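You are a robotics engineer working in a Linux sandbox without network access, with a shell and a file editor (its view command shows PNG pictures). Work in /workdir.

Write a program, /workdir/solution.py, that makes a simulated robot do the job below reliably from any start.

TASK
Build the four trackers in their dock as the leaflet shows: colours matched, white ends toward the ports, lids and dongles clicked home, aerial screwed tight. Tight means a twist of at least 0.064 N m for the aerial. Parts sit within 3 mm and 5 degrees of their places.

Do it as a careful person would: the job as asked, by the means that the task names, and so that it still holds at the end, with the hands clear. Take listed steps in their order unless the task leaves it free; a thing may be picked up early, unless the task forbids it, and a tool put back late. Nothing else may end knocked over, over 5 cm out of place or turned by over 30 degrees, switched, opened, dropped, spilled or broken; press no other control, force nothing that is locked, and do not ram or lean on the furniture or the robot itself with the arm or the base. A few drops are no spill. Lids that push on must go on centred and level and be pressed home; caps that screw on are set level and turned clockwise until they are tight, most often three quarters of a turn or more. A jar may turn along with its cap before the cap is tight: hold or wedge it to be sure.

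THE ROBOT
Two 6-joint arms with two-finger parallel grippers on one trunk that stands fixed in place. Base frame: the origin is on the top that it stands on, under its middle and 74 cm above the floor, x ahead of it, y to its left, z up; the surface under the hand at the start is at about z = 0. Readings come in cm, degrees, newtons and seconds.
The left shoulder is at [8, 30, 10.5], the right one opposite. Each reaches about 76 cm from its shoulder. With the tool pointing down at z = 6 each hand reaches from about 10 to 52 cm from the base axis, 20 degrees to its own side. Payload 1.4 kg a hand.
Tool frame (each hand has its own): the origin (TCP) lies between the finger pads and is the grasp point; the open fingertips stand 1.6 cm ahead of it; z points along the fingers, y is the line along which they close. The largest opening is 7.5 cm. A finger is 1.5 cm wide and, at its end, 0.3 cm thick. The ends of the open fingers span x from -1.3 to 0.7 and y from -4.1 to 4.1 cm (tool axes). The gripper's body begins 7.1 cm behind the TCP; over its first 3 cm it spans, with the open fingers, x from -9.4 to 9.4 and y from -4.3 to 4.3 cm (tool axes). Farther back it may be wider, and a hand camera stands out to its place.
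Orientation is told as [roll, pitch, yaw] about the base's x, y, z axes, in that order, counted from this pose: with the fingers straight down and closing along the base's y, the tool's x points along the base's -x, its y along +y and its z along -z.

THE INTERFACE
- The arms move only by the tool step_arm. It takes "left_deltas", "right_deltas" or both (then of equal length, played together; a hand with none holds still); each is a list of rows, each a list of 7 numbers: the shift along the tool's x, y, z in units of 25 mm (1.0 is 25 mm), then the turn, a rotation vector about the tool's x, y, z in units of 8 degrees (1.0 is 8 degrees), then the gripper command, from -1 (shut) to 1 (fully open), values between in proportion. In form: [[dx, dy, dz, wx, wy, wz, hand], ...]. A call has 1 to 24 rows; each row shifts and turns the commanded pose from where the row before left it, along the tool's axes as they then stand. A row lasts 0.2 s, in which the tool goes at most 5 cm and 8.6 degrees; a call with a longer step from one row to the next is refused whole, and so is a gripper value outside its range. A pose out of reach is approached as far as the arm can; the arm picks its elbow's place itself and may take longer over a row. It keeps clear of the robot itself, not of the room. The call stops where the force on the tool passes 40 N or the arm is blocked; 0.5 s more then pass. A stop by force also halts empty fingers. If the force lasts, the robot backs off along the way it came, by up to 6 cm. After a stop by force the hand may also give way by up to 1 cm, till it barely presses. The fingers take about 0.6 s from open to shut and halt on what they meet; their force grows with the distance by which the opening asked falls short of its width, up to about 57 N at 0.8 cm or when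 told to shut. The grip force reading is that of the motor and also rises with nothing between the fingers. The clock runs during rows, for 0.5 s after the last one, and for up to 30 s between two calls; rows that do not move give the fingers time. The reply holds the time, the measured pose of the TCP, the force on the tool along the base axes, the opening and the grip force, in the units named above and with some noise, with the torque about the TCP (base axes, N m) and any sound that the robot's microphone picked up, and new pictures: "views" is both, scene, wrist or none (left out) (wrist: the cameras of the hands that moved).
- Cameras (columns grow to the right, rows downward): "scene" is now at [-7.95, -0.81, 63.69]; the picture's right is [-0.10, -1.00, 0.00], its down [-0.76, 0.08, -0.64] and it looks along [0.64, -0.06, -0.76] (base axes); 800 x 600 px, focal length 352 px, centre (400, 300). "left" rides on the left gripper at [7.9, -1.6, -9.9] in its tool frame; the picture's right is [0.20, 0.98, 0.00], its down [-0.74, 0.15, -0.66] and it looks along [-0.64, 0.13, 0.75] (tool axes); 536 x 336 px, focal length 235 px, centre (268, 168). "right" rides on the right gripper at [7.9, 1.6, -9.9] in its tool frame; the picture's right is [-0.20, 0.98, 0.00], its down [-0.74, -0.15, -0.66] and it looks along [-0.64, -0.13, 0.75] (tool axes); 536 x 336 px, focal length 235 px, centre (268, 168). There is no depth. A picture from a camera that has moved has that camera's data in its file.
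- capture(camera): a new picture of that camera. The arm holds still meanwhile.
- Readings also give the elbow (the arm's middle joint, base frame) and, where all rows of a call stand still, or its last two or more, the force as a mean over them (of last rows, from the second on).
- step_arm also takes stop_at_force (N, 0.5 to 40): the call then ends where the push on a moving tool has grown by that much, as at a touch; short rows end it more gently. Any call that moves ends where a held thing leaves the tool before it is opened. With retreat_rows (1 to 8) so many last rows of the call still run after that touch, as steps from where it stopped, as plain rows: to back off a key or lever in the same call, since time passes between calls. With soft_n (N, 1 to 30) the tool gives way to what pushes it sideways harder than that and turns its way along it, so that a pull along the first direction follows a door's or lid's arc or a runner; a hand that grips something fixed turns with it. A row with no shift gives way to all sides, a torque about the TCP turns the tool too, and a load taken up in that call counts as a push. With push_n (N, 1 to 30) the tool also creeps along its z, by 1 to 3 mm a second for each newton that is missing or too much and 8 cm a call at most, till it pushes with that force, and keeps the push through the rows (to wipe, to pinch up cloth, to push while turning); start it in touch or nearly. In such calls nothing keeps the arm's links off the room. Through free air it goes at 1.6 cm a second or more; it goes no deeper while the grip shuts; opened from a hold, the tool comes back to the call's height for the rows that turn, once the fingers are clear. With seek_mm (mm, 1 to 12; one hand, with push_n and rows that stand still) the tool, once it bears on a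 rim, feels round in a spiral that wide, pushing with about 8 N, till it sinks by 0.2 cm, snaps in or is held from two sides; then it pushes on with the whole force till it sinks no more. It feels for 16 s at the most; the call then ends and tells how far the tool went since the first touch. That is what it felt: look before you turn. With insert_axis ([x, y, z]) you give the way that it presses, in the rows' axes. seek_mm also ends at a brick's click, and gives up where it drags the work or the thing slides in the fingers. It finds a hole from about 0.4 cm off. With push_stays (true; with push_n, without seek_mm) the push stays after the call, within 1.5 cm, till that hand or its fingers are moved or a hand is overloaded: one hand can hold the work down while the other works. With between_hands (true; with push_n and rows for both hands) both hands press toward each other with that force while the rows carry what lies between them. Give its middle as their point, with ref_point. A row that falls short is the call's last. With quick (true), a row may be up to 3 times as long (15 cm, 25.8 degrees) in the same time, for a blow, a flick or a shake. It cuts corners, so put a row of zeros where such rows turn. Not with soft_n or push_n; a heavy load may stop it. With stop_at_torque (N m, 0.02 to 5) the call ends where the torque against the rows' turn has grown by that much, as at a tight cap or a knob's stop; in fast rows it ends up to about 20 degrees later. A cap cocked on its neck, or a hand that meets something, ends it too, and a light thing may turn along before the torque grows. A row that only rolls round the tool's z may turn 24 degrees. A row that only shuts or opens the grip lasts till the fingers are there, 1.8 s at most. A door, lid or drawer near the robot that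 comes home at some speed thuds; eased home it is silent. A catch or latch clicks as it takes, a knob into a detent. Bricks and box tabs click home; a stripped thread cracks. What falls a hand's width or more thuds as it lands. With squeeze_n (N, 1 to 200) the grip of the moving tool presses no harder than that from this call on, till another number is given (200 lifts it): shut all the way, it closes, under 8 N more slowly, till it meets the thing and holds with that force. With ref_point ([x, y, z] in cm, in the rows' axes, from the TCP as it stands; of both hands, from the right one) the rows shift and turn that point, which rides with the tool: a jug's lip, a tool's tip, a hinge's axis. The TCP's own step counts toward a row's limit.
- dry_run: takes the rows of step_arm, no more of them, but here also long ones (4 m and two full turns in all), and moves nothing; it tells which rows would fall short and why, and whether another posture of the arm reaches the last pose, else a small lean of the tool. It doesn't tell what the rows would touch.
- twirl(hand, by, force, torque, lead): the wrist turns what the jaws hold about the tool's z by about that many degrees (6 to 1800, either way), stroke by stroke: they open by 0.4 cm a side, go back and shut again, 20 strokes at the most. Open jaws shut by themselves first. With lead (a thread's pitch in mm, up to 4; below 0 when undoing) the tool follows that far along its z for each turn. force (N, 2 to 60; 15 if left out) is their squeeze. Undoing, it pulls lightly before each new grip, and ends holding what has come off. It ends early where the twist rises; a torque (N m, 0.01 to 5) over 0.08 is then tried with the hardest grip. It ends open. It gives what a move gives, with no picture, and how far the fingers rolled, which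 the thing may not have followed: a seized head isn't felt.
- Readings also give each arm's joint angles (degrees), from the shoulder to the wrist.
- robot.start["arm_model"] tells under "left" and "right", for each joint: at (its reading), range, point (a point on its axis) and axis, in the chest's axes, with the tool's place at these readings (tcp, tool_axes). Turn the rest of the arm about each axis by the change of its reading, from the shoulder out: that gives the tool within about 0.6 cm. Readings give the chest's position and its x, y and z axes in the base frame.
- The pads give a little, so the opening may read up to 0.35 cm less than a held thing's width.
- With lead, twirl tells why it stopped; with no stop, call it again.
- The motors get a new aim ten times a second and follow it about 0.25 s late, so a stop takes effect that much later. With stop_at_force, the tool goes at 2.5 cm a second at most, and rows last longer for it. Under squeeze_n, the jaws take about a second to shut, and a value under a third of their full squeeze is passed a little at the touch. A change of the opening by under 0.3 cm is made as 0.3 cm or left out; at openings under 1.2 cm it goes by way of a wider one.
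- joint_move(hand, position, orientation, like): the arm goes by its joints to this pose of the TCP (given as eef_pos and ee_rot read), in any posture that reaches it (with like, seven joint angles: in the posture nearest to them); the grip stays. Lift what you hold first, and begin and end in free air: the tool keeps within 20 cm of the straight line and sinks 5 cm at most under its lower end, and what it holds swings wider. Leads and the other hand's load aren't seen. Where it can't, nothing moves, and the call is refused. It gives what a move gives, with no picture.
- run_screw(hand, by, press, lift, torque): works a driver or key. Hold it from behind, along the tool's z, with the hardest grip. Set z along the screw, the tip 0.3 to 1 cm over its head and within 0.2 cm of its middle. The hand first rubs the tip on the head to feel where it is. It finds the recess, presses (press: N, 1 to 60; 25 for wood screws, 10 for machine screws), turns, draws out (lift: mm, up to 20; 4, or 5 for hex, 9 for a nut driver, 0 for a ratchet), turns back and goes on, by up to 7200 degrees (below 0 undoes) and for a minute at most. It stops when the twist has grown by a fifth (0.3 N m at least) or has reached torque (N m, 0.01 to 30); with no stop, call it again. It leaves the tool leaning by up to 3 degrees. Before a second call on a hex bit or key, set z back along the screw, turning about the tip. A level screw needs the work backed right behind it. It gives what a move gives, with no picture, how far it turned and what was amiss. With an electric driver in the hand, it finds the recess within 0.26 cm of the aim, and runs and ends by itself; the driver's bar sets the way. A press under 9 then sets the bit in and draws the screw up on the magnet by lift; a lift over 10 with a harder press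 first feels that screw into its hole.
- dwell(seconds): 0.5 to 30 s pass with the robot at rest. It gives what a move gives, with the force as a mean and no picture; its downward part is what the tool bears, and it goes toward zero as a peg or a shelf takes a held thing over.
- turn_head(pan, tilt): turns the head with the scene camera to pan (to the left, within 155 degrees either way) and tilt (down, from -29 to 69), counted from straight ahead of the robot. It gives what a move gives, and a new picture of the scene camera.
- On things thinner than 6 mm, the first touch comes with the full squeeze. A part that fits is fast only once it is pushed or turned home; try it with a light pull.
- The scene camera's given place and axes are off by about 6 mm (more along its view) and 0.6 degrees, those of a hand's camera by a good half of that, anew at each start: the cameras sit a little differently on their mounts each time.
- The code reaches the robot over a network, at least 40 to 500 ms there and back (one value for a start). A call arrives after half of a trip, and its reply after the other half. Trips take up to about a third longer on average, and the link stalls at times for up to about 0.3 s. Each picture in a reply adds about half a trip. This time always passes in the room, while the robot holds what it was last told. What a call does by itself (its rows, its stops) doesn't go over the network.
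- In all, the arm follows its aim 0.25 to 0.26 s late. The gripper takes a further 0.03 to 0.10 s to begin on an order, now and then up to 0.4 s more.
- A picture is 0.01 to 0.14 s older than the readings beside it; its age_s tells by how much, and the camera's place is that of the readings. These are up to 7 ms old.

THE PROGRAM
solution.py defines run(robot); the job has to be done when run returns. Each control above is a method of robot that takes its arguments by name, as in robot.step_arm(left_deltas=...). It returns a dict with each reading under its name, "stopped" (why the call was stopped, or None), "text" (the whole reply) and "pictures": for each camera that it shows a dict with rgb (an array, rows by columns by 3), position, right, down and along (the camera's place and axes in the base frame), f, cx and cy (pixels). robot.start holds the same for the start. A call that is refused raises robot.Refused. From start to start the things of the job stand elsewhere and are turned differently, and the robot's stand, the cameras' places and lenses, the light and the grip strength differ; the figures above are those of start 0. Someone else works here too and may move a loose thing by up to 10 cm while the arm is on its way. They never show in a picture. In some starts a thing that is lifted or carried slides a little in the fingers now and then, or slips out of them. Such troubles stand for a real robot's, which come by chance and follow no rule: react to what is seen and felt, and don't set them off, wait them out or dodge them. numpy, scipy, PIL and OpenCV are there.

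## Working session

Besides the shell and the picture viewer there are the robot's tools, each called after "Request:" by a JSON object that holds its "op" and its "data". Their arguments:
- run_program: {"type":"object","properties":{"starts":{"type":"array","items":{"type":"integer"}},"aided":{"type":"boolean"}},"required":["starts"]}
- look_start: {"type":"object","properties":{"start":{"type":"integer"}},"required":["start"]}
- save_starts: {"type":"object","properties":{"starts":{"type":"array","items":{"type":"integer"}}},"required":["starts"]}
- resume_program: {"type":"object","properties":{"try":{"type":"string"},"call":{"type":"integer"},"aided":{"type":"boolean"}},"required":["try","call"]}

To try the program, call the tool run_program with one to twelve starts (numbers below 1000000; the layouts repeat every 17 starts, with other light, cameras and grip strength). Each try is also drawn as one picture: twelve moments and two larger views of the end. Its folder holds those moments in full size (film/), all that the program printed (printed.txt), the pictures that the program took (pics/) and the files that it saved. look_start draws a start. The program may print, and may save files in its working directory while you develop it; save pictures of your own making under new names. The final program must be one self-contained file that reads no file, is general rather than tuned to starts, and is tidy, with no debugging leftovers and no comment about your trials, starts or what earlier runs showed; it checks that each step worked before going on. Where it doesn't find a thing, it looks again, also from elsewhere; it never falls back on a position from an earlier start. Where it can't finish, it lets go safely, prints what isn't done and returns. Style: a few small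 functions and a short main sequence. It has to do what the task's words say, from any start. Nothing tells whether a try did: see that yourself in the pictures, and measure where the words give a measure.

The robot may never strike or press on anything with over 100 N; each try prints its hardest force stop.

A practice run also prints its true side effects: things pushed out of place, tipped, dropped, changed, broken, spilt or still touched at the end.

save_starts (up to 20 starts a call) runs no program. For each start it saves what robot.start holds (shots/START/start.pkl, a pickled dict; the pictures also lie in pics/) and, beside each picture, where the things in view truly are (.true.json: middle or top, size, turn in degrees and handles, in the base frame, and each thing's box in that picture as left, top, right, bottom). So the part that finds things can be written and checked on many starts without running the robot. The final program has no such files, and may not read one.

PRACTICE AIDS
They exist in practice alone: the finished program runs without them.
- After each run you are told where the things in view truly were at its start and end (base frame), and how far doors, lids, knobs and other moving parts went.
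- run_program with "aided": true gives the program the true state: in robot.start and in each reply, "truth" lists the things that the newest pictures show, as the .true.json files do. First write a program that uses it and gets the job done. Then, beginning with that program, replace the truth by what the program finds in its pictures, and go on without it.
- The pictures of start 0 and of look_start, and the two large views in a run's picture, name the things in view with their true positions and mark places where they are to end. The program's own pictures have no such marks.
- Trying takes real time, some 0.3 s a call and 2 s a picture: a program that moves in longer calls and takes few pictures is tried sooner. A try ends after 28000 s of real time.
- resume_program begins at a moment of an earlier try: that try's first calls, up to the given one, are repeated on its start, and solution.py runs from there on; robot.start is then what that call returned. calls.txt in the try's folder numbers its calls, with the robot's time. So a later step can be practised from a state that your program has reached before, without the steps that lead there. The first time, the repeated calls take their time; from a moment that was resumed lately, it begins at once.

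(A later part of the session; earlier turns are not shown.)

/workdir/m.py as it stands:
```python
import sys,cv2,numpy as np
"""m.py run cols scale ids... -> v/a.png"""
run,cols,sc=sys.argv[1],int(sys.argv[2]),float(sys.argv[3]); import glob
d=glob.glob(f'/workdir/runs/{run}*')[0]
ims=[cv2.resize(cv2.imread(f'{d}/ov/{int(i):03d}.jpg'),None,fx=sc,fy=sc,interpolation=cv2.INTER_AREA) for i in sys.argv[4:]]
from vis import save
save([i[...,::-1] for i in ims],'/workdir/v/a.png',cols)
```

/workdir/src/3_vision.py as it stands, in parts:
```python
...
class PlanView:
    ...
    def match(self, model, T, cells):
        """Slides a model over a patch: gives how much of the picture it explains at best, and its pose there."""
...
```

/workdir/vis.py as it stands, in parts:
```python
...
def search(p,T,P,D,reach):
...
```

Request:
{"op": "run_program", "data": {"starts": [230,231,232,233,235,236,237,234], "aided": true}}

```text
start 230: the program ran to its end; ended at 1226 s after 448 calls; force stops 0; side effects: none; picture: runs/055_start230/film.png
truly, at the start (base frame, cm): charging dock middle [25.3, -9.5, 1.8], turned -4.0 degrees; red tracker shell middle [43.9, 6.9, 1.0], turned 67.0 degrees; battery middle [26.4, 26.3, 0.8], turned -138.0 degrees; yellow tracker shell middle [17.4, 10.5, 1.0], turned -75.0 degrees; battery middle [38.3, 30.0, 0.8], turned -130.0 degrees; green tracker shell middle [57.9, 16.3, 1.0], turned -117.0 degrees; battery middle [42.6, 19.1, 0.8], turned 120.0 degrees; blue tracker shell middle [53.9, 26.3, 1.0], turned 164.0 degrees; battery middle [21.3, 35.5, 0.8], turned -94.0 degrees; tracker lid middle [45.8, -52.0, 0.7], turned -125.0 degrees; red dongle middle [46.5, -28.9, 0.6], turned 98.0 degrees; tracker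 lid middle [38.5, -29.4, 0.7], turned -22.0 degrees; yellow dongle middle [44.1, -40.5, 0.6], turned 30.0 degrees; tracker lid middle [46.0, -7.6, 0.7], turned -110.0 degrees; green dongle middle [26.4, -21.6, 0.6], turned -161.0 degrees; tracker lid middle [29.9, -29.1, 0.7], turned -84.0 degrees
truly, at the end (base frame, cm): charging dock middle [25.3, -9.5, 1.8], turned -4.0 degrees; red tracker shell middle [14.7, -10.9, 3.0], turned -4.0 degrees; battery middle [21.5, -11.7, 3.8], turned -4.0 degrees; yellow tracker shell middle [21.6, -11.5, 3.0], turned -4.0 degrees; battery middle [35.6, -12.7, 3.8], turned -4.0 degrees; green tracker shell middle [28.7, -11.9, 3.0], turned -4.0 degrees; blue tracker shell middle [35.6, -12.5, 3.0], turned -4.0 degrees; battery middle [28.7, -12.0, 3.8], turned -4.0 degrees; tracker lid middle [35.6, -12.5, 4.3], turned -4.0 degrees; red dongle middle [15.1, -4.4, 3.8], turned 176.0 degrees; tracker lid middle [21.6, -11.5, 4.3], turned -4.0 degrees; yellow dongle middle [22.1, -4.8, 3.8], turned 176.0 degrees; tracker lid middle [28.7, -11.9, 4.3], turned 176.0 degrees; green dongle middle [29.0, -5.3, 3.8], turned -3.0 degrees; tracker lid middle [14.7, -10.9, 4.3], turned 176.0 degrees; blue dongle middle [36.0, -5.8, 3.8], turned -4.0 degrees
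calls 448 fitted 17 real 790s

start 231: the program ran to its end; ended at 1294 s after 435 calls; force stops 0; side effects: none; picture: runs/055_start231/film.png
truly, at the start (base frame, cm): charging dock middle [35.5, -23.3, 1.8], turned -91.0 degrees; red tracker shell middle [12.9, -14.5, 1.0], turned 151.0 degrees; battery middle [33.6, 0.0, 0.8], turned 85.0 degrees; yellow tracker shell middle [23.0, -9.1, 1.0], turned 167.0 degrees; battery middle [50.4, 17.6, 0.8], turned -162.0 degrees; green tracker shell middle [40.4, 26.4, 1.0], turned -110.0 degrees; battery middle [21.0, 5.8, 0.8], turned -66.0 degrees; blue tracker shell middle [37.3, 8.8, 1.0], turned -107.0 degrees; battery middle [23.9, 14.9, 0.8], turned -148.0 degrees; tracker lid middle [47.1, -19.0, 0.7], turned 84.0 degrees; red dongle middle [39.4, -72.0, 0.6], turned -166.0 degrees; tracker lid middle [20.8, -36.0, 0.7], turned 0.0 degrees; yellow dongle middle [52.7, -56.9, 0.6], turned -28.0 degrees; tracker lid middle [20.7, -61.7, 0.7], turned -113.0 degrees; green dongle middle [28.1, -50.9, 0.6], turned -30.0 degrees; tracker lid middle [43.8, -47.8, 0.7], turned 129.0 degrees
truly, at the end (base frame, cm): charging dock middle [35.5, -23.3, 1.8], turned -91.0 degrees; red tracker shell middle [33.5, -12.8, 3.0], turned -91.0 degrees; yellow tracker shell middle [33.4, -19.8, 3.0], turned -91.0 degrees; tracker lid middle [33.5, -12.8, 4.3], turned 88.0 degrees; tracker lid middle [33.4, -19.8, 4.3], turned 89.0 degrees; yellow dongle middle [39.9, -19.9, 3.8], turned -91.0 degrees; tracker lid middle [33.2, -26.8, 4.3], turned -92.0 degrees; green dongle middle [39.8, -26.9, 3.8], turned 89.0 degrees; tracker lid middle [33.0, -33.8, 4.3], turned 89.0 degrees; aerial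 middle [39.9, -23.4, 6.9], turned -129.0 degrees; leaflet middle [62.4, -20.0, 13.3], turned -91.0 degrees
353 Trying again: the fingers did not close on it.
calls 435 fitted 17 real 781s

start 232: the program ran to its end; ended at 1771 s after 628 calls; force stops 1, the hardest at 40 N; side effects: none; picture: runs/055_start232/film.png
truly, at the start (base frame, cm): charging dock middle [27.5, 25.0, 1.8], turned -5.0 degrees; red tracker shell middle [27.4, 4.9, 1.0], turned 19.0 degrees; battery middle [14.4, 41.9, 0.8], turned -33.0 degrees; yellow tracker shell middle [17.9, 54.0, 1.0], turned -128.0 degrees; battery middle [36.5, 40.6, 0.8], turned -55.0 degrees; green tracker shell middle [49.5, 54.4, 1.0], turned -63.0 degrees; battery middle [17.6, 69.0, 0.8], turned 61.0 degrees; battery middle [32.1, 64.3, 0.8], turned 50.0 degrees; tracker lid middle [40.2, -9.2, 0.7], turned -72.0 degrees; red dongle middle [13.4, -13.7, 0.6], turned 138.0 degrees; tracker lid middle [51.0, -30.4, 0.7], turned -4.0 degrees; yellow dongle middle [16.2, 6.6, 0.6], turned -14.0 degrees; tracker lid middle [44.4, 7.0, 0.7], turned 140.0 degrees; green dongle middle [18.1, -4.3, 0.6], turned -26.0 degrees; tracker lid middle [61.2, -16.3, 0.7], turned -102.0 degrees; blue dongle middle [11.2, 2.6, 0.6], turned -171.0 degrees
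truly, at the end (base frame, cm): charging dock middle [27.5, 25.0, 1.8], turned -5.0 degrees; red tracker shell middle [16.8, 23.8, 3.0], turned -5.0 degrees; yellow tracker shell middle [23.8, 23.1, 3.0], turned -5.0 degrees; green tracker shell middle [30.8, 22.5, 3.0], turned -5.0 degrees; blue tracker shell middle [37.8, 21.8, 3.0], turned -5.0 degrees; tracker lid middle [23.8, 23.1, 4.3], turned -5.0 degrees; red dongle middle [17.4, 30.3, 3.8], turned -5.0 degrees; tracker lid middle [37.8, 21.8, 4.3], turned -5.0 degrees; yellow dongle middle [24.4, 29.7, 3.8], turned -6.0 degrees; tracker lid middle [16.8, 23.8, 4.3], turned -5.0 degrees; green dongle middle [31.4, 29.1, 3.8], turned 174.0 degrees; tracker lid middle [30.8, 22.5, 4.3], turned -5.0 degrees; blue dongle middle [38.3, 28.4, 3.8], turned -5.0 degrees; aerial middle [27.9, 29.4, 6.9], turned 174.0 degrees; leaflet middle [61.3, 17.6, 13.3], turned -91.0 degrees
227 Trying again: the right arm stopped: stopped in row 1 (right hand): the force on the tool passed its limit at 40 N (the readings are from after the stop); the commanded pose is now the measured one.
305 Trying again: it is not under the hand.
365 Trying again: it is not under the hand.
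423 Trying again: it is not to be seen in the fingers.
488 Trying again: the fingers did not close on it.
508 Trying again: the fingers did not close on it.
532 Trying again: the fingers did not close on it.
calls 628 fitted 17 real 1044s

start 233: the program ran to its end; ended at 1337 s after 514 calls; force stops 0; side effects: none; picture: runs/055_start233/film.png
truly, at the start (base frame, cm): charging dock middle [31.1, -27.0, 1.8], turned -174.0 degrees; red tracker shell middle [53.0, 12.7, 1.0], turned -105.0 degrees; battery middle [8.9, -8.3, 0.8], turned 38.0 degrees; yellow tracker shell middle [19.5, 24.1, 1.0], turned 75.0 degrees; battery middle [41.2, 13.6, 0.8], turned 133.0 degrees; green tracker shell middle [38.2, 3.6, 1.0], turned 39.0 degrees; battery middle [35.6, 27.1, 0.8], turned -50.0 degrees; blue tracker shell middle [26.8, -2.9, 1.0], turned -118.0 degrees; battery middle [36.6, -14.5, 0.8], turned -147.0 degrees; tracker lid middle [14.7, -42.8, 0.7], turned -163.0 degrees; red dongle middle [21.5, -61.1, 0.6], turned 39.0 degrees; tracker lid middle [22.6, -51.4, 0.7], turned -101.0 degrees; yellow dongle middle [37.6, -39.0, 0.6], turned 157.0 degrees; tracker lid middle [44.5, -43.2, 0.7], turned -52.0 degrees; green dongle middle [22.3, -44.3, 0.6], turned -2.0 degrees; tracker lid middle [61.4, -56.3, 0.7], turned 87.0 degrees
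truly, at the end (base frame, cm): charging dock middle [31.1, -27.0, 1.8], turned -174.0 degrees; green tracker shell middle [27.5, -25.2, 3.0], turned -174.0 degrees; battery middle [41.3, -23.4, 3.8], turned -173.0 degrees; leaflet middle [60.6, -18.2, 13.3], turned -88.0 degrees
calls 514 fitted 17 real 824s

start 235: the program ran to its end; ended at 1545 s after 522 calls; force stops 0; side effects: none; picture: runs/055_start235/film.png
truly, at the start (base frame, cm): charging dock middle [39.0, -14.9, 1.8], turned -101.0 degrees; red tracker shell middle [35.1, 25.1, 1.0], turned 82.0 degrees; battery middle [30.4, 8.7, 0.8], turned 149.0 degrees; yellow tracker shell middle [9.2, 10.6, 1.0], turned 155.0 degrees; battery middle [18.8, -8.8, 0.8], turned 143.0 degrees; green tracker shell middle [39.4, 10.0, 1.0], turned 121.0 degrees; battery middle [47.8, 10.0, 0.8], turned 67.0 degrees; blue tracker shell middle [21.4, 0.0, 1.0], turned -88.0 degrees; battery middle [10.5, 3.6, 0.8], turned 100.0 degrees; tracker lid middle [50.8, -58.4, 0.7], turned 18.0 degrees; red dongle middle [37.3, -41.1, 0.6], turned 173.0 degrees; tracker lid middle [21.7, -21.0, 0.7], turned 150.0 degrees; yellow dongle middle [42.2, -47.7, 0.6], turned -13.0 degrees; tracker lid middle [42.7, -40.3, 0.7], turned -172.0 degrees; tracker lid middle [41.2, -70.0, 0.7], turned 21.0 degrees; blue dongle middle [28.6, -44.7, 0.6], turned 8.0 degrees
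truly, at the end (base frame, cm): charging dock middle [39.0, -14.9, 1.8], turned -101.0 degrees; red tracker shell middle [38.8, -4.2, 3.0], turned -101.0 degrees; yellow tracker shell middle [37.5, -11.1, 3.0], turned -101.0 degrees; battery middle [38.6, -4.1, 3.8], turned -101.0 degrees; battery middle [37.4, -11.1, 3.8], turned -101.0 degrees; leaflet middle [61.9, -20.2, 13.3], turned -88.0 degrees
152 Trying again: it has slipped from the fingers.
236 Trying again: it has slipped from the fingers.
487 Trying again: it does not go in.
calls 522 fitted 17 real 947s

start 236: the program ran to its end; ended at 1613 s after 507 calls; force stops 0; side effects: none; picture: runs/055_start236/film.png
truly, at the start (base frame, cm): charging dock middle [22.5, -23.9, 1.8], turned 107.0 degrees; red tracker shell middle [44.6, -11.3, 1.0], turned -87.0 degrees; battery middle [44.4, 26.4, 0.8], turned 120.0 degrees; yellow tracker shell middle [15.5, -0.8, 1.0], turned 111.0 degrees; battery middle [40.1, 8.6, 0.8], turned -136.0 degrees; green tracker shell middle [18.0, 9.5, 1.0], turned 53.0 degrees; battery middle [44.6, -1.8, 0.8], turned -153.0 degrees; blue tracker shell middle [31.6, 24.4, 1.0], turned 96.0 degrees; battery middle [28.1, 13.2, 0.8], turned 7.0 degrees; tracker lid middle [38.3, -25.3, 0.7], turned -87.0 degrees; red dongle middle [50.9, -66.5, 0.6], turned 175.0 degrees; tracker lid middle [40.2, -67.2, 0.7], turned 171.0 degrees; yellow dongle middle [43.6, -35.6, 0.6], turned -129.0 degrees; tracker lid middle [38.1, -43.2, 0.7], turned 99.0 degrees; green dongle middle [52.5, -52.9, 0.6], turned 12.0 degrees; tracker lid middle [37.5, -51.8, 0.7], turned -160.0 degrees
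truly, at the end (base frame, cm): charging dock middle [22.4, -23.9, 1.8], turned 106.0 degrees; red tracker shell middle [27.5, -33.3, 3.0], turned 106.0 degrees; battery middle [21.8, -13.2, 3.8], turned 107.0 degrees; yellow tracker shell middle [25.5, -26.7, 3.0], turned 106.0 degrees; battery middle [23.7, -19.8, 3.8], turned 106.0 degrees; green tracker shell middle [23.5, -19.9, 3.0], turned 106.0 degrees; battery middle [25.7, -26.6, 3.8], turned 106.0 degrees; blue tracker shell middle [21.5, -13.3, 3.0], turned 106.0 degrees; battery middle [27.6, -33.2, 3.8], turned 106.0 degrees; tracker lid middle [25.5, -26.7, 4.3], turned -74.0 degrees; tracker lid middle [21.5, -13.3, 4.3], turned -74.0 degrees; tracker lid middle [23.5, -19.9, 4.3], turned -74.0 degrees; tracker lid middle [27.5, -33.3, 4.3], turned 106.0 degrees; blue dongle middle [15.2, -15.1, 3.8], turned -73.0 degrees; leaflet middle [60.7, -21.6, 13.3], turned -95.0 degrees
42 Trying again: it is not to be seen in the fingers.
45 Trying again: it has slipped from the fingers.
70 Trying again: the fingers did not close on it.
calls 507 fitted 17 real 880s

start 237: the program ran to its end; ended at 1337 s after 485 calls; force stops 0; side effects: none; picture: runs/055_start237/film.png
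truly, at the start (base frame, cm): charging dock middle [33.0, -20.0, 1.8], turned -90.0 degrees; red tracker shell middle [52.2, 11.3, 1.0], turned 7.0 degrees; battery middle [39.0, 1.1, 0.8], turned 153.0 degrees; yellow tracker shell middle [30.9, 5.3, 1.0], turned 152.0 degrees; battery middle [19.6, 21.5, 0.8], turned 121.0 degrees; green tracker shell middle [44.8, -17.1, 1.0], turned -122.0 degrees; battery middle [36.4, 13.3, 0.8], turned -54.0 degrees; blue tracker shell middle [20.2, -16.8, 1.0], turned -51.0 degrees; battery middle [47.3, -5.4, 0.8], turned -78.0 degrees; tracker lid middle [45.9, -33.1, 0.7], turned -133.0 degrees; red dongle middle [21.1, -30.4, 0.6], turned -63.0 degrees; tracker lid middle [61.4, -49.9, 0.7], turned 7.0 degrees; yellow dongle middle [39.8, -46.8, 0.6], turned 10.0 degrees; tracker lid middle [21.3, -38.0, 0.7], turned 172.0 degrees; green dongle middle [12.9, -52.5, 0.6], turned 80.0 degrees; tracker lid middle [31.2, -45.9, 0.7], turned -158.0 degrees
truly, at the end (base frame, cm): charging dock middle [33.0, -20.0, 1.8], turned -90.0 degrees; red tracker shell middle [30.7, -9.4, 3.0], turned -90.0 degrees; battery middle [30.6, -30.5, 3.8], turned -89.0 degrees; yellow tracker shell middle [30.8, -16.5, 3.0], turned -90.0 degrees; battery middle [30.5, -9.4, 3.8], turned -90.0 degrees; green tracker shell middle [30.7, -23.5, 3.0], turned -90.0 degrees; battery middle [30.7, -16.5, 3.8], turned -90.0 degrees; blue tracker shell middle [30.8, -30.5, 3.0], turned -90.0 degrees; battery middle [30.5, -23.5, 3.8], turned -90.0 degrees; red dongle middle [37.4, -9.5, 3.8], turned -90.0 degrees; tracker lid middle [30.7, -9.4, 4.3], turned 90.0 degrees; tracker lid middle [30.8, -30.5, 4.3], turned -90.0 degrees; green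 dongle middle [37.4, -23.5, 3.8], turned 90.0 degrees; aerial middle [37.4, -20.0, 6.9], turned -81.0 degrees
calls 485 fitted 17 real 854s

start 234: the program ran to its end; ended at 1221 s after 446 calls; force stops 0; side effects: none; picture: runs/055_start234/film.png
truly, at the start (base frame, cm): charging dock middle [17.9, -14.5, 1.8], turned -180.0 degrees; red tracker shell middle [25.7, -3.4, 1.0], turned -92.0 degrees; battery middle [46.8, 16.3, 0.8], turned 40.0 degrees; yellow tracker shell middle [47.4, 27.9, 1.0], turned 61.0 degrees; battery middle [25.6, 11.3, 0.8], turned 93.0 degrees; green tracker shell middle [14.2, 14.2, 1.0], turned 98.0 degrees; battery middle [29.0, 4.1, 0.8], turned 167.0 degrees; blue tracker shell middle [52.1, 8.6, 1.0], turned 91.0 degrees; battery middle [43.6, -15.2, 0.8], turned -89.0 degrees; tracker lid middle [47.5, -62.3, 0.7], turned 58.0 degrees; red dongle middle [44.2, -29.0, 0.6], turned -83.0 degrees; tracker lid middle [31.5, -31.3, 0.7], turned -177.0 degrees; yellow dongle middle [24.6, -58.0, 0.6], turned -120.0 degrees; tracker lid middle [45.0, -21.7, 0.7], turned -81.0 degrees; green dongle middle [47.9, -48.4, 0.6], turned 117.0 degrees; tracker lid middle [32.0, -47.0, 0.7], turned -65.0 degrees
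truly, at the end (base frame, cm): charging dock middle [25.5, -14.3, 1.8], turned -179.0 degrees; red tracker shell middle [35.9, -11.9, 3.0], turned -179.0 degrees; battery middle [35.9, -11.7, 3.8], turned -179.0 degrees; yellow tracker shell middle [28.9, -12.1, 3.0], turned -179.0 degrees; green tracker shell middle [21.9, -12.2, 3.0], turned -179.0 degrees; blue tracker shell middle [14.9, -12.4, 3.0], turned -179.0 degrees; battery middle [28.9, -12.0, 3.8], turned -179.0 degrees; red dongle middle [36.0, -18.6, 3.8], turned -178.0 degrees; tracker lid middle [14.9, -12.4, 4.3], turned 1.0 degrees; tracker lid middle [28.9, -12.1, 4.3], turned 1.0 degrees; green dongle middle [22.0, -18.8, 3.8], turned -178.0 degrees; leaflet middle [62.6, -21.9, 13.3], turned -88.0 degrees
22 Trying again: the left hand cannot see the dock.
191 Trying again: it has slipped from the fingers.
calls 446 fitted 17 real 751s
```

```bash
cd /workdir; grep -v "dock resid" runs/055_start232/o.txt | awk '($1>=218 && $1<=250) || ($1>=300 && $1<=320) || ($1>=360 && $1<=375)' | grep -v "explor\|dock not\|!!\|recover" | cut -c1-270 | head -60
```

```text
 220   724  INSPECT ('lid', None) ok agreed 0.73 mm [-0.2, -0.5, 0.1] deg [0.4, -0.1, -0.2] TRUE off [0.8, -0.1, -0.0] yaw -180 tilt 0 im73
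 220   724 === install ('lid', None) 3.5 real 468s
 220   724   plan 2.3s right ('lid', None) [ 61.1 -17.3   0.7] q0.97 yaw 180 tilt 24 24 cost 7.4 ASIDE  [29.5  0. ] up [-0.  0.  1.]->[0. 0. 1.]
 222   735   notice im74 gone [] new []
 223   738    straddle q0.70 mm [-1.7, -2.4, 0.3] deg [-0.0, -0.0, -0.2] im75
 226   741    > step_arm stopped in row 1 (right hand): the force on the tool passed its limit at 40 N (the readings are from after the stop); the commanded pose is now the measured one ['stopped in row 1 (right hand): the force on the tool passed its limit at 40 N (the
 227   742 PRINT Trying again: the right arm stopped: stopped in row 1 (right hand): the force on the tool passed its limit at 40 N (the readings are from after the stop); the commanded pose is now the measured one.
 235   766 FALLEN 10.2s ('lid', None) merit 1.17 table [ 61.34 -17.2    0.7 ] up [0. 0. 1.] from [-0.  0.] true-est [-3.4, 9.0, -0.1] yaw -102/-103 tilt 0 im79 im80 im81
 241   789 survey 8 dock mm [4.5, -5.2, 0.0] deg [0.0, 0.0, -0.8] ydon:0.80 lid:0.98 bdon:0.78 lid:0.97 rdon:0.90 gdon:0.46 bat:0.56 rac:0.50
 241   789 === install ('lid', None) 3.5 real 519s
 241   789   plan 1.4s right ('lid', None) [ 60.9 -17.3   0.6] q0.98 yaw 0 tilt 24 24 cost 7.2 ASIDE  [29.5  0. ] up [ 0. -0.  1.]->[0. 0. 1.]
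 242   806   notice im82 gone [] new []
 243   808    straddle q0.81 mm [3.2, 4.7, 1.2] deg [0.0, 0.0, -1.0] im83
 244   810   straddle moved mm [3.2, 4.7, 1.2] deg [0.0, 0.0, -1.0] true-est [-7.0, 12.5, -1.7] yaw -102/-103 tilt 0 landed mm [-0.1, -0.3, -0.2] deg [0.2, 0.3, 0.1]
 246   812  took w 5.94 of 5.96 43.4
 246   812  set down [29.5  0.   0.7]
 300   931  click True 1 mm [-1.4, 0.1, -0.4] deg [-0.4, -0.6, -0.1]
 303   935  INSPECT ('lid', None) ok agreed 1.00 mm [-0.6, -0.1, -0.4] deg [-0.1, 0.5, -0.3] TRUE off [-0.7, 0.0, -0.0] yaw 0 tilt 0 im97
 303   935 === install ('dongle', 'red') -10.5 real 587s
 303   935   plan 0.3s left ('dongle', 'red') [ 13.  -14.1   0.6] q0.90 yaw 90 tilt 66 0 cost 6.1   [-10.5   4.4] 
 304   940   notice im98 gone [] new []
 305   942    straddle q0.33 mm [-0.6, -0.0, 0.3] deg [-0.0, -0.1, 0.0] im99
 305   942 PRINT Trying again: it is not under the hand.
 311   958 wander 0.2s [[105.0, -25.0, 134.0, 68.0, 108.0, -78.0], [54.0, -8.0, 86.0, 85.0, 99.0, -6.0], [33.0, -4.0, 127.0, 56.0, 59.0, 53.0]]
 314   969 FALLEN 8.2s ('dongle', 'red') merit 0.65 table [ 13.36 -14.21   0.59] up [0. 1. 0.] from [0. 0.] true-est [1.4, 4.1, 0.1] yaw 141/139 tilt 90 im101 im102 im103
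 320   992 survey 6 dock mm [4.5, -5.3, 0.0] deg [0.0, 0.0, -0.8] bdon:0.77 ydon:0.77 rdon:0.88 gdon:0.45 bat:0.56 rac:0.30
 320   992 === install ('dongle', 'red') -10.5 real 623s
 320   992   plan 0.2s left ('dongle', 'red') [ 13.1 -14.2   0.6] q0.88 yaw 90 tilt 66 0 cost 6.5   [-10.5   4.4] 
 362  1081  INSPECT ('dongle', 'red') ok agreed 1.00 mm [-0.6, -0.5, -0.2] deg [-0.4, -0.7, -0.0] TRUE off [-0.2, -0.0, -0.0] yaw 0 tilt 1 im110
 362  1081 === install ('dongle', 'yellow') -3.5 real 662s
 362  1081   plan 0.3s left ('dongle', 'yellow') [16.7  6.3  0.5] q0.77 yaw 270 tilt -78 0 cost 5.3   [-3.5  4.4] 
 364  1088   notice im111 gone [] new []
 365  1091    straddle q0.73 mm [0.7, 0.9, 10.7] deg [0.0, -179.8, 0.1] im112
 365  1091 PRINT Trying again: it is not under the hand.
 373  1113 FALLEN 15.6s ('dongle', 'yellow') merit 0.72 table [16.85  6.24  0.59] up [0. 1. 0.] from [1. 0.] true-est [-2.5, 4.6, 0.1] yaw -17/-18 tilt 90 im114 im115 im116
```

```bash
cd /workdir; grep -v "dock resid" runs/055_start232/o.txt | awk '($1>=395 && $1<=560)' | grep -v "explor\|dock not\|!!\|recover\|survey\|notice" | cut -c1-200 | head -60; python3 m.py 055_start232 3 0.45 75 79 99 111 112 114
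```

```text
 402  1191   touch True 5
 403  1192    gauge 0.76  mm [-0.2, -16.0, 14.7] deg [-53.5, 0.0, -0.1] true-est in dock [0.3, -0.8, 1.0] tilt 8/23 im119 held [-0.26 -0.02  2.89] tilt -24
 422  1221   touch True 4
 423  1222    gauge 0.00 LOW mm [0.0, 0.0, -0.0] deg [0.0, -0.0, 0.0] true-est in dock [0.0, -8.5, 2.5] tilt 15/24 im120 held [-0.26 -0.02  2.89] tilt -24
 423  1222 PRINT Trying again: it is not to be seen in the fingers.
 424  1224  set down [24.5  3.   2.2]
 434  1255 FALLEN 9.9s ('dongle', 'yellow') merit 0.55 table [23.3   3.21  0.59] up [ 0. -1.  0.] from [-1.  0.] true-est [-0.0, 6.9, 0.1] yaw -60/-60 tilt 90 im121 im122 im123
 440  1280 === install ('dongle', 'yellow') -3.5 real 791s
 440  1280   plan 0.2s left ('dongle', 'yellow') [23.8  3.4  0.6] q0.67 yaw 90 tilt -66 0 cost 5.4   [-3.5  4.4] 
 442  1298    straddle q0.60 mm [0.0, 0.0, 0.6] deg [0.0, -0.1, 0.0] im125
 448  1304   straddle moved mm [0.0, 0.0, 0.6] deg [0.0, -0.1, 0.0] true-est [0.6, 5.1, 0.0] yaw -59/-61 tilt 90 landed mm [1.5, 2.4, -0.3] deg [-4.2, 3.3, -1.0]
 450  1307  took w 1.71 of 1.78 44.0
 464  1329   touch True 5
 465  1330    gauge 0.47  mm [0.0, 13.2, 10.6] deg [68.9, 0.1, 0.1] true-est in dock [-0.4, -3.2, -0.1] tilt 7/7 im126 held [-0.2  -0.    2.86] tilt 6
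 468  1339   sight 0.65  mm [0.1, 0.0, -0.0] deg [-0.0, -0.1, 0.0] true-est in dock [0.1, 2.2, 0.2] tilt 13/1 im127 
 469  1342   sight 0.44 LOW mm [0.0, 0.0, 0.0] deg [0.0, 0.0, -0.0] true-est in dock [0.5, 2.6, 0.4] tilt 13/1 im128 
 469  1342   sight 0.73  mm [0.0, 0.6, 2.1] deg [-12.9, -0.1, 0.0] true-est in dock [0.4, 1.9, -1.8] tilt 13/13 im129 
 470  1345   sight 0.65  mm [0.1, -0.0, -0.0] deg [-0.0, -0.1, -0.0] true-est in dock [-0.3, 2.3, -0.9] tilt 1/0 im130 
 472  1356  feel_in True mm [-0.6, -1.2, 6.4] deg [-1.0, -0.3, -0.1]
 473  1358   > step_arm None ['heard: snap'] {'left': [0.9, -2.0, 13.9]}
 474  1359  click True 1 mm [-1.6, -1.0, 1.5] deg [-1.4, 0.1, -0.4]
 477  1363  INSPECT ('dongle', 'yellow') ok agreed 0.95 mm [-0.8, -0.6, -0.1] deg [-0.4, -0.6, -0.3] TRUE off [-1.0, 0.0, -0.0] yaw -1 tilt 2 im131
 477  1363 === install ('dongle', 'green') 3.5 real 832s
 479  1373   plan 0.4s left ('dongle', 'green') [17.8 -4.6  0.8] q0.89 yaw 270 tilt -90 0 cost 7.0   [3.5 4.4] 
 482  1385    straddle q0.66 mm [1.0, -0.1, -0.8] deg [-0.0, 0.2, 0.0] im134
 487  1390   straddle moved mm [1.0, -0.1, -0.8] deg [-0.0, 0.2, 0.0] true-est [2.2, 3.7, 0.4] yaw -67/-26 tilt 90 landed mm [-0.6, 0.8, 1.0] deg [1.0, -0.0, 0.4]
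 488  1392 PRINT Trying again: the fingers did not close on it.
 496  1416 FALLEN 6.9s ('dongle', 'green') merit 0.50 table [18.25 -4.64  0.89] up [-1.  0.  0.] from [0. 0.] true-est [-0.5, 5.4, 0.1] yaw 85/0 tilt 90 im137 im138 im139
 502  1440 === install ('dongle', 'green') 3.5 real 876s
 502  1440   plan 0.2s left ('dongle', 'green') [18.6 -4.5  0.9] q0.75 yaw 0 tilt -90 0 cost 8.1   [3.5 4.4] 
 504  1458    straddle q0.49 mm [-0.1, 2.4, -0.7] deg [-0.6, -0.0, 0.0] im141
 507  1462   straddle moved mm [-0.1, 2.4, -0.7] deg [-0.6, -0.0, 0.0] true-est [-1.4, 7.8, -3.4] yaw 150/-114 tilt 90 landed mm [-0.9, -0.8, 1.1] deg [1.1, 0.1, 0.4]
 508  1463 PRINT Trying again: the fingers did not close on it.
 517  1492 FALLEN 5.3s ('dongle', 'green') merit 0.69 table [18.31 -4.19  0.59] up [0. 1. 0.] from [0. 0.] true-est [-0.1, 3.9, 0.1] yaw 154/-27 tilt 90 im142 im143 im144
 523  1514 === install ('dongle', 'green') 3.5 real 912s
 523  1514   plan 0.3s left ('dongle', 'green') [18.  -4.1  0.6] q0.84 yaw 270 tilt -78 16 cost 8.1   [3.5 4.4] 
 525  1530    straddle q0.67 mm [0.5, -0.4, -1.9] deg [-0.0, -0.2, 0.0] im146
 531  1536   straddle moved mm [0.5, -0.4, -1.9] deg [-0.0, -0.2, 0.0] true-est [13.4, -0.9, 2.6] yaw 64/-27 tilt 90 landed mm [0.2, 3.5, 0.7] deg [-1.7, -1.0, 0.6]
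 532  1538 PRINT Trying again: the fingers did not close on it.
 540  1564 FALLEN 8.0s ('dongle', 'green') merit 0.46 table [18.76 -3.11  0.89] up [-1.  0.  0.] from [0. 1.] true-est [-0.6, 5.1, 0.1] yaw 64/0 tilt 90 im148 im149 im150
 546  1590 === install ('dongle', 'green') 3.5 real 949s
 546  1590   plan 0.2s left ('dongle', 'green') [19.  -3.   0.9] q0.85 yaw 0 tilt -78 0 cost 7.0   [3.5 4.4] 
 548  1604    straddle q0.58 mm [-0.2, 0.9, -0.4] deg [0.0, -0.0, 0.0] im152
 552  1609   straddle moved mm [-0.2, 0.9, -0.4] deg [0.0, -0.0, 0.0] true-est [-2.6, 6.5, -0.4] yaw -129/-132 tilt 90 landed mm [-0.2, 1.0, 0.9] deg [1.2, -0.5, 0.7]
 554  1612  took w 1.11 of 1.18 43.4
```

View /workdir/v/a.png

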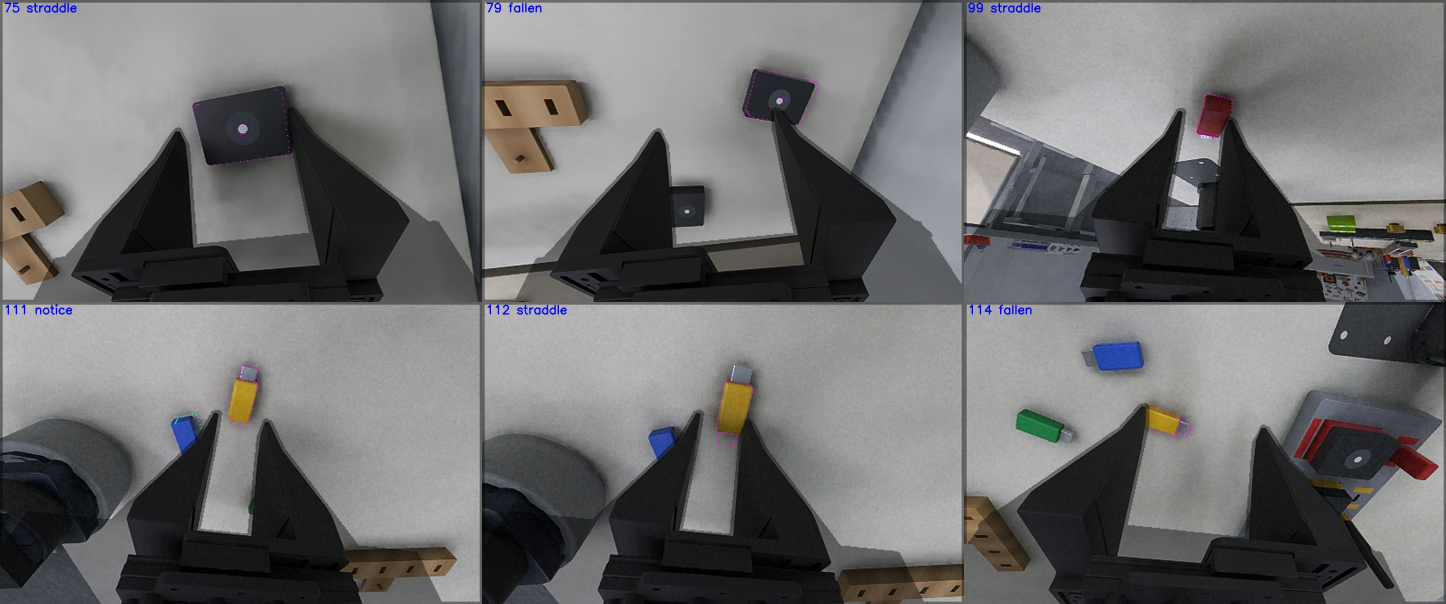

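```bash
cd /workdir; cat > la.py <<'EOF'
import re,glob,sys,numpy as np,collections
rows=[]
for f in sorted(sum([glob.glob('runs/%s*/o.txt'%a) for a in sys.argv[1:]],[])):
    n0=None
    for l in open(f):
        if ' plan ' in l and 'SLIDE' not in l: plan=l
        m=re.match(r' *(\d+) +\d+ +straddle q([\d.]+) mm \[.*?\] deg \[(.*?)\]',l)
        if m:
            n0=int(m[1]); d=np.array(eval(m[3]))
            if abs(d).max()>15 or float(m[2])<.5: print('  Q',f[5:17],n0,re.search(r"\('\w+",plan)[0][2:],m[2],d,l.split()[-1])
        m=re.match(r' *(\d+) +\d+ +straddle moved .*true-est \[(.*?)\] yaw (\S+)/(\S+) .* landed mm \[(.*?)\] deg \[(.*?)\]',l)
        if m: rows.append((f[5:17],int(m[1]),re.search(r"\('\w+",plan)[0][2:],int(m[1])-n0-1,np.array(eval(m[2])),np.array(eval(m[5])),np.array(eval(m[6])),re.search(r'tilt (\S+)',plan)[1]))
for k in ('aerial','shell','battery','lid','dongle'):
    R=[r for r in rows if r[2]==k]; print(k,len(R),'corrections',np.bincount([r[3] for r in R]),'true-est z sd %.1f max %.1f'%(np.std([r[4][2] for r in R]),max(abs(r[4][2]) for r in R)))
for r in rows:
    if np.linalg.norm(r[6])>1.3 or r[3]>=4: print(*r)
EOF
python3 la.py 046 052 055 | cut -c1-150
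```

```text
  Q 046_start224 32 aerial 0.46 [-0.1  0.   0. ] im2
  Q 046_start224 373 dongle 0.14 [   0.  -179.8    0. ] im108
  Q 046_start225 390 dongle 0.00 [-0.  0.  0.] im120
  Q 046_start225 527 dongle 0.75 [  -0.2 -179.2    0. ] im156
  Q 052_start221 506 dongle 0.40 [ 0.  -0.4  0. ] im151
  Q 052_start226 369 dongle 0.48 [-0.  -0.2 -0. ] im110
  Q 052_start228 178 battery 0.46 [-0.   0.   0.1] im56
  Q 052_start228 352 dongle 0.46 [-0.1 -0.1 -0. ] im112
  Q 052_start228 402 dongle 0.22 [ 1.000e-01  1.794e+02 -1.000e-01] im122
  Q 052_start228 430 dongle 0.11 [-0.000e+00 -1.797e+02  1.000e-01] im133
  Q 052_start228 507 dongle 0.17 [-0.  -0.1 -0. ] im171
  Q 052_start228 524 dongle 0.19 [-0.1  0.  -0. ] im177
  Q 052_start228 579 dongle 0.18 [-0.1 -0.1 -0. ] im205
  Q 052_start228 636 dongle 0.19 [-0.1 -0.  -0. ] im228
  Q 055_start231 351 dongle 0.43 [ 0.3 -0.   0. ] im113
  Q 055_start232 305 dongle 0.33 [-0.  -0.1  0. ] im99
  Q 055_start232 322 dongle 0.36 [ 0.   0.6 -0. ] im105
  Q 055_start232 365 dongle 0.73 [ 0.000e+00 -1.798e+02  1.000e-01] im112
  Q 055_start232 504 dongle 0.49 [-0.6 -0.   0. ] im141
aerial 32 corrections [ 7 17  1  1  1  5] true-est z sd 2.6 max 4.3
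shell 85 corrections [33 24  9  4  5 10] true-est z sd 1.3 max 3.8
battery 75 corrections [23 32  1  9  3  7] true-est z sd 1.2 max 4.1
lid 74 corrections [28 17  9  7  4  9] true-est z sd 1.4 max 3.7
dongle 103 corrections [30 25 11 12  9 16] true-est z sd 1.1 max 4.6
046_start223 72 shell 4 [-1.9  2.   1.2] [ 0.8 -0.4 -0.4] [0.2 0.3 0.1] -8
046_start223 114 shell 5 [-3.3  1.1 -0.6] [-0.6  0.5 -1.2] [0.2 0.  0. ] -8
046_start223 207 battery 5 [-4.3  4.5 -0.4] [ 0.3 -0.7  0.2] [ 0.3  0.  -0.4] -24
046_start223 257 lid 5 [-0.3  2.6 -0.3] [0.5 1.8 0.9] [ 0.2  0.1 -0.3] 0
046_start223 401 dongle 5 [-2.5  3.8 -0.8] [-1.1 -0.7 -0.6] [ 0.5 -0.9 -0.6] 57
046_start224 38 aerial 5 [-0.3 -6.1 -0.6] [ 1.3 -0.   1.5] [-0.1 -0.1 -0.1] -38
046_start224 221 battery 5 [ 1.5 -1.1  0.7] [-0.5 -1.8  1. ] [ 0.7 -0.3  0.1] 8
046_start224 303 lid 5 [-4.1 -6.  -3.6] [1.7 0.1 1.3] [-0.1  0.3 -0. ] -24
046_start224 323 dongle 5 [-11.3  -1.2  -1.1] [-0.5 -0.4 -1.3] [-0.1 -0.4 -0.1] 66
046_start224 364 dongle 5 [-14.   -5.   -1.2] [-2.2 -1.1 -0.1] [ 0.9 -3.  -0. ] -38
046_start224 471 dongle 5 [-5.3 -3.2 -0.1] [0.6 0.3 0.3] [ 0.1 -0.1  0.2] -90
046_start225 66 aerial 5 [ 2.   0.3 -3.5] [-0.3  0.  -1.7] [0.  0.2 0.2] 0
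046_start225 82 aerial 4 [-2.1 -1.2  4.3] [0.8 0.5 1.1] [0.  0.1 0.1] 0
046_start225 154 shell 5 [ 0.8 -0.5  1.5] [-0.6 -1.1 -1.6] [ 0.  -0.2  0. ] 0
046_start225 185 battery 4 [-1.6 -2.8  1.4] [-0.5  0.1  0.3] [0.  0.3 0. ] -16
046_start234 58 shell 5 [-1.3 -0.7 -1.5] [-1.1  0.8  1.9] [-0.8  0.1 -0.1] 8
046_start234 958 dongle 4 [-1.2  0.7  0.1] [ 0.4 -0.4 -0.3] [-0.2  0.2 -0.2] -90
052_start221 42 aerial 5 [-1.4  4.3 -1.6] [-0.3 -1.2  0.3] [0.3 0.2 0.1] 0
052_start221 121 shell 5 [-1.2 -2.  -0.1] [ 1.  -0.5  0.4] [-0.5  0.2  0.1] -16
052_start221 228 lid 4 [-1.8  2.7 -3.6] [-0.2 -0.1  0.4] [-0.   0.3  0.3] -16
052_start221 369 dongle 5 [-2.   0.5 -0.6] [-0.8 -0.5  2.2] [0.9 1.9 0.3] -66
052_start226 67 shell 4 [ 2.8 -2.6  2.6] [-0.6  1.9  0.6] [-0.3  0.4 -0. ] 0
052_start226 258 lid 4 [-0.9 -0.1 -0.3] [ 0.3 -0.2 -0.5] [0.5 0.6 0.1] 0
052_start226 305 dongle 4 [-0.5  0.7 -1.4] [ 0.1 -0.2  0.9] [0.3 0.8 0.3] 66
052_start226 340 dongle 5 [ 0.4 -0.6 -0.5] [-1.8 -0.1  1.5] [0.2 1.3 0.2] 66
052_start226 443 dongle 5 [ 0.3 -0.3  0.2] [-0.9 -0.8  2. ] [0.7 0.6 0.2] 66
052_start227 80 shell 5 [  3.5 -11.7   3.4] [-0.  -1.1 -0.9] [0.  0.3 0.1] 0
052_start228 103 shell 4 [ 1.5  4.8 -1.4] [-0.4  0.2  0.2] [ 0.6 -0.  -0. ] 8
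052_start228 151 battery 4 [-1.1  2.6  1.1] [ 0.2 -0.6 -0.2] [ 0.3  0.2 -0.1] 0
052_start228 184 battery 5 [0.7 0.3 1.2] [ 0.8 -0.9 -1.3] [-0.6 -0.4  0. ] 8
052_start228 259 lid 4 [0.  8.7 0. ] [ 0.6 -0.9 -0.3] [0.6 0.3 0. ] 0
052_start228 358 dongle 5 [ 0.1  9.9 -1.4] [-0.8 -0.5 -0.3] [ 0.2 -0.6  0.3] -31
052_start229 63 shell 4 [-4.   0.7 -1.4] [-0.4 -0.4  0.7] [-0.3  0.2  0. ] -24
052_start229 96 shell 5 [-4.3  0.1 -2.1] [0.4 0.2 0.5] [ 0.   0.2 -0. ] -24
052_start229 188 battery 5 [2.1 2.  0.6] [-0.4  2.6 -0.7] [-4.2 -0.2 -2.2] 24
052_start229 321 dongle 4 [-1.6 -0.1  0.4] [-0.1 -2.5  1. ] [-0.3  2.1 -1.3] 66
052_start229 494 dongle 5 [ 2.4  4.9 -3.2] [ 0.2 -0.6  2.2] [ 0.2  0.1 -1.2] -24
052_start229 519 dongle 4 [ 3.2  5.7 -3. ] [-1.3  0.2  0.6] [-0.1  0.  -0. ] -31
055_start230 249 lid 5 [-1.4  0.3 -0.4] [0.3 0.1 1.3] [-0.5  0.1 -0.1] -8
055_start231 236 lid 2 [1.1 8.  0. ] [-0.3  0.2 -0. ] [-1.6 -0.1 -0.7] 0
055_start232 188 lid 5 [-2.1  7.5 -0.9] [-0.6 -0.6 -3.1] [-0.1  0.2  0.1] 0
055_start232 208 lid 5 [-0.   8.  -1.9] [-0.7  0.7  1.1] [-0.4 -0.2 -0. ] 16
055_start232 291 lid 5 [-1.   7.  -1.1] [-0.2 -0.1  1.2] [-0.5  1.2  0. ] 0
055_start232 328 dongle 5 [ 1.8  8.7 -1.1] [-1.2 -3.4 -1.8] [ 4.2 -1.5 -1.2] 66
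055_start232 385 dongle 3 [-2.9  4.  -0.7] [ 0.9 -1.3  1.1] [2.7 0.9 0.4] -78
055_start232 448 dongle 5 [0.6 5.1 0. ] [ 1.5  2.4 -0.3] [-4.2  3.3 -1. ] -66
055_start232 487 dongle 4 [2.2 3.7 0.4] [-0.6  0.8  1. ] [ 1.  -0.   0.4] -90
055_start232 531 dongle 5 [13.4 -0.9  2.6] [0.2 3.5 0.7] [-1.7 -1.   0.6] -78
055_start232 552 dongle 3 [-2.6  6.5 -0.4] [-0.2  1.   0.9] [ 1.2 -0.5  0.7] -78
055_start232 597 dongle 4 [-1.3  4.2 -0.3] [-0.3  1.4  1.2] [1.9 1.7 0.1] 78
055_start233 129 shell 5 [-6.7 -5.2 -2.5] [-2.   0.2 -2. ] [-0.1  0.4  0.1] -16
055_start233 220 battery 5 [-2.2 -2.7  0.7] [1.  0.2 0.9] [-0.1  0.1  0.1] 0
055_start233 291 lid 5 [-4.8 -0.9 -3.5] [-3.6 -1.1 -3.9] [ 0.1  0.1 -0.2] -38
055_start233 356 dongle 4 [-2.9 -3.2 -1.5] [ 0.  -0.2  0.1] [ 0.5  0.5 -0.2] -78
055_start233 459 dongle 5 [-3.2  0.5 -1.2] [2.3 0.2 1.6] [ 0.1  0.6 -0.1] -90
055_start234 84 shell 5 [-2.3 -0.9  1.6] [-0.2  1.1  2.6] [-0.7 -0.1  0.1] 8
055_start234 309 dongle 4 [ 2.6  1.8 -0.3] [-0.9  0.5 -0. ] [ 0.4  0.8 -0.5] -66
055_start234 383 dongle 5 [ 3.3  2.6 -1.6] [0.4 0.1 1.5] [-0.2  0.7 -0.4] 66
055_start235 148 battery 5 [-0.8  2.   0.6] [-0.3 -0.   0.6] [0.3 0.2 0.1] 8
055_start236 69 aerial 5 [-1.7  1.9  1.3] [0.5 3.  0. ] [-4.1  1.3  0.1] 0
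055_start236 104 aerial 5 [-1.7  2.2  0.8] [ 1.9  0.7 -2.4] [-0.5  0.3 -0.3] 40
055_start236 170 shell 4 [-2.2  0.6  0.5] [-0.3  0.8  0.1] [-0.6  0.   0.2] -8
055_start236 216 battery 4 [-3.8 -0.3 -1.1] [ 0.2 -0.5  0.7] [-0.2  0.2 -0. ] -16
055_start236 310 lid 5 [ 0.5  4.3 -3.3] [ 0.4  0.  -0.2] [-0.3 -0.2 -0. ] -16
055_start236 330 dongle 4 [ 0.4  3.6 -0.2] [-1.1  0.2  1.1] [-0.5  0.4 -0.1] 66
055_start236 375 dongle 5 [-2.4  3.9 -2.5] [ 0.3 -0.1  1.4] [ 0.1 -0.5 -0.2] -16
055_start237 77 shell 5 [-1.6  5.1  1. ] [ 0.2 -0.5 -0.7] [-0.1 -0.3  0.1] -8
055_start237 110 shell 5 [-2.6  2.3  0.1] [-1.1  0.9 -0.5] [0.  0.3 0.1] -16
055_start237 169 battery 5 [-3.1  1.9  1.6] [-0.2 -1.3  1.3] [ 0.4 -0.2  0.1] 16
055_start237 204 lid 4 [3.2 2.8 0.1] [-0.4 -0.2  0.9] [0.6 0.6 0.2] 0
055_start237 268 lid 5 [ 1.   7.5 -2.9] [3.4 1.  1.6] [-0.   0.1  0.2] -31
055_start237 449 dongle 5 [0.6 5.  0.1] [ 2.6 -0.3  0.4] [-0.3  0.8  0.2] 66
```

```bash
cd /workdir; cat m.py | head -20; python3 - <<'EOF'
import cv2,numpy as np
L=[]
for i in (119,120,126,127,128,129):
    im=cv2.imread('runs/055_start232/ov/%03d.jpg'%i); L.append(im[130:470,380:720])
cv2.imwrite('v/a.png',np.vstack([np.hstack(L[:3]),np.hstack(L[3:])]))
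EOF
```

```text
import sys,cv2,numpy as np
"""m.py run cols scale ids... -> v/a.png"""
run,cols,sc=sys.argv[1],int(sys.argv[2]),float(sys.argv[3]); import glob
d=glob.glob(f'/workdir/runs/{run}*')[0]
ims=[cv2.resize(cv2.imread(f'{d}/ov/{int(i):03d}.jpg'),None,fx=sc,fy=sc,interpolation=cv2.INTER_AREA) for i in sys.argv[4:]]
from vis import save
save([i[...,::-1] for i in ims],'/workdir/v/a.png',cols)
```

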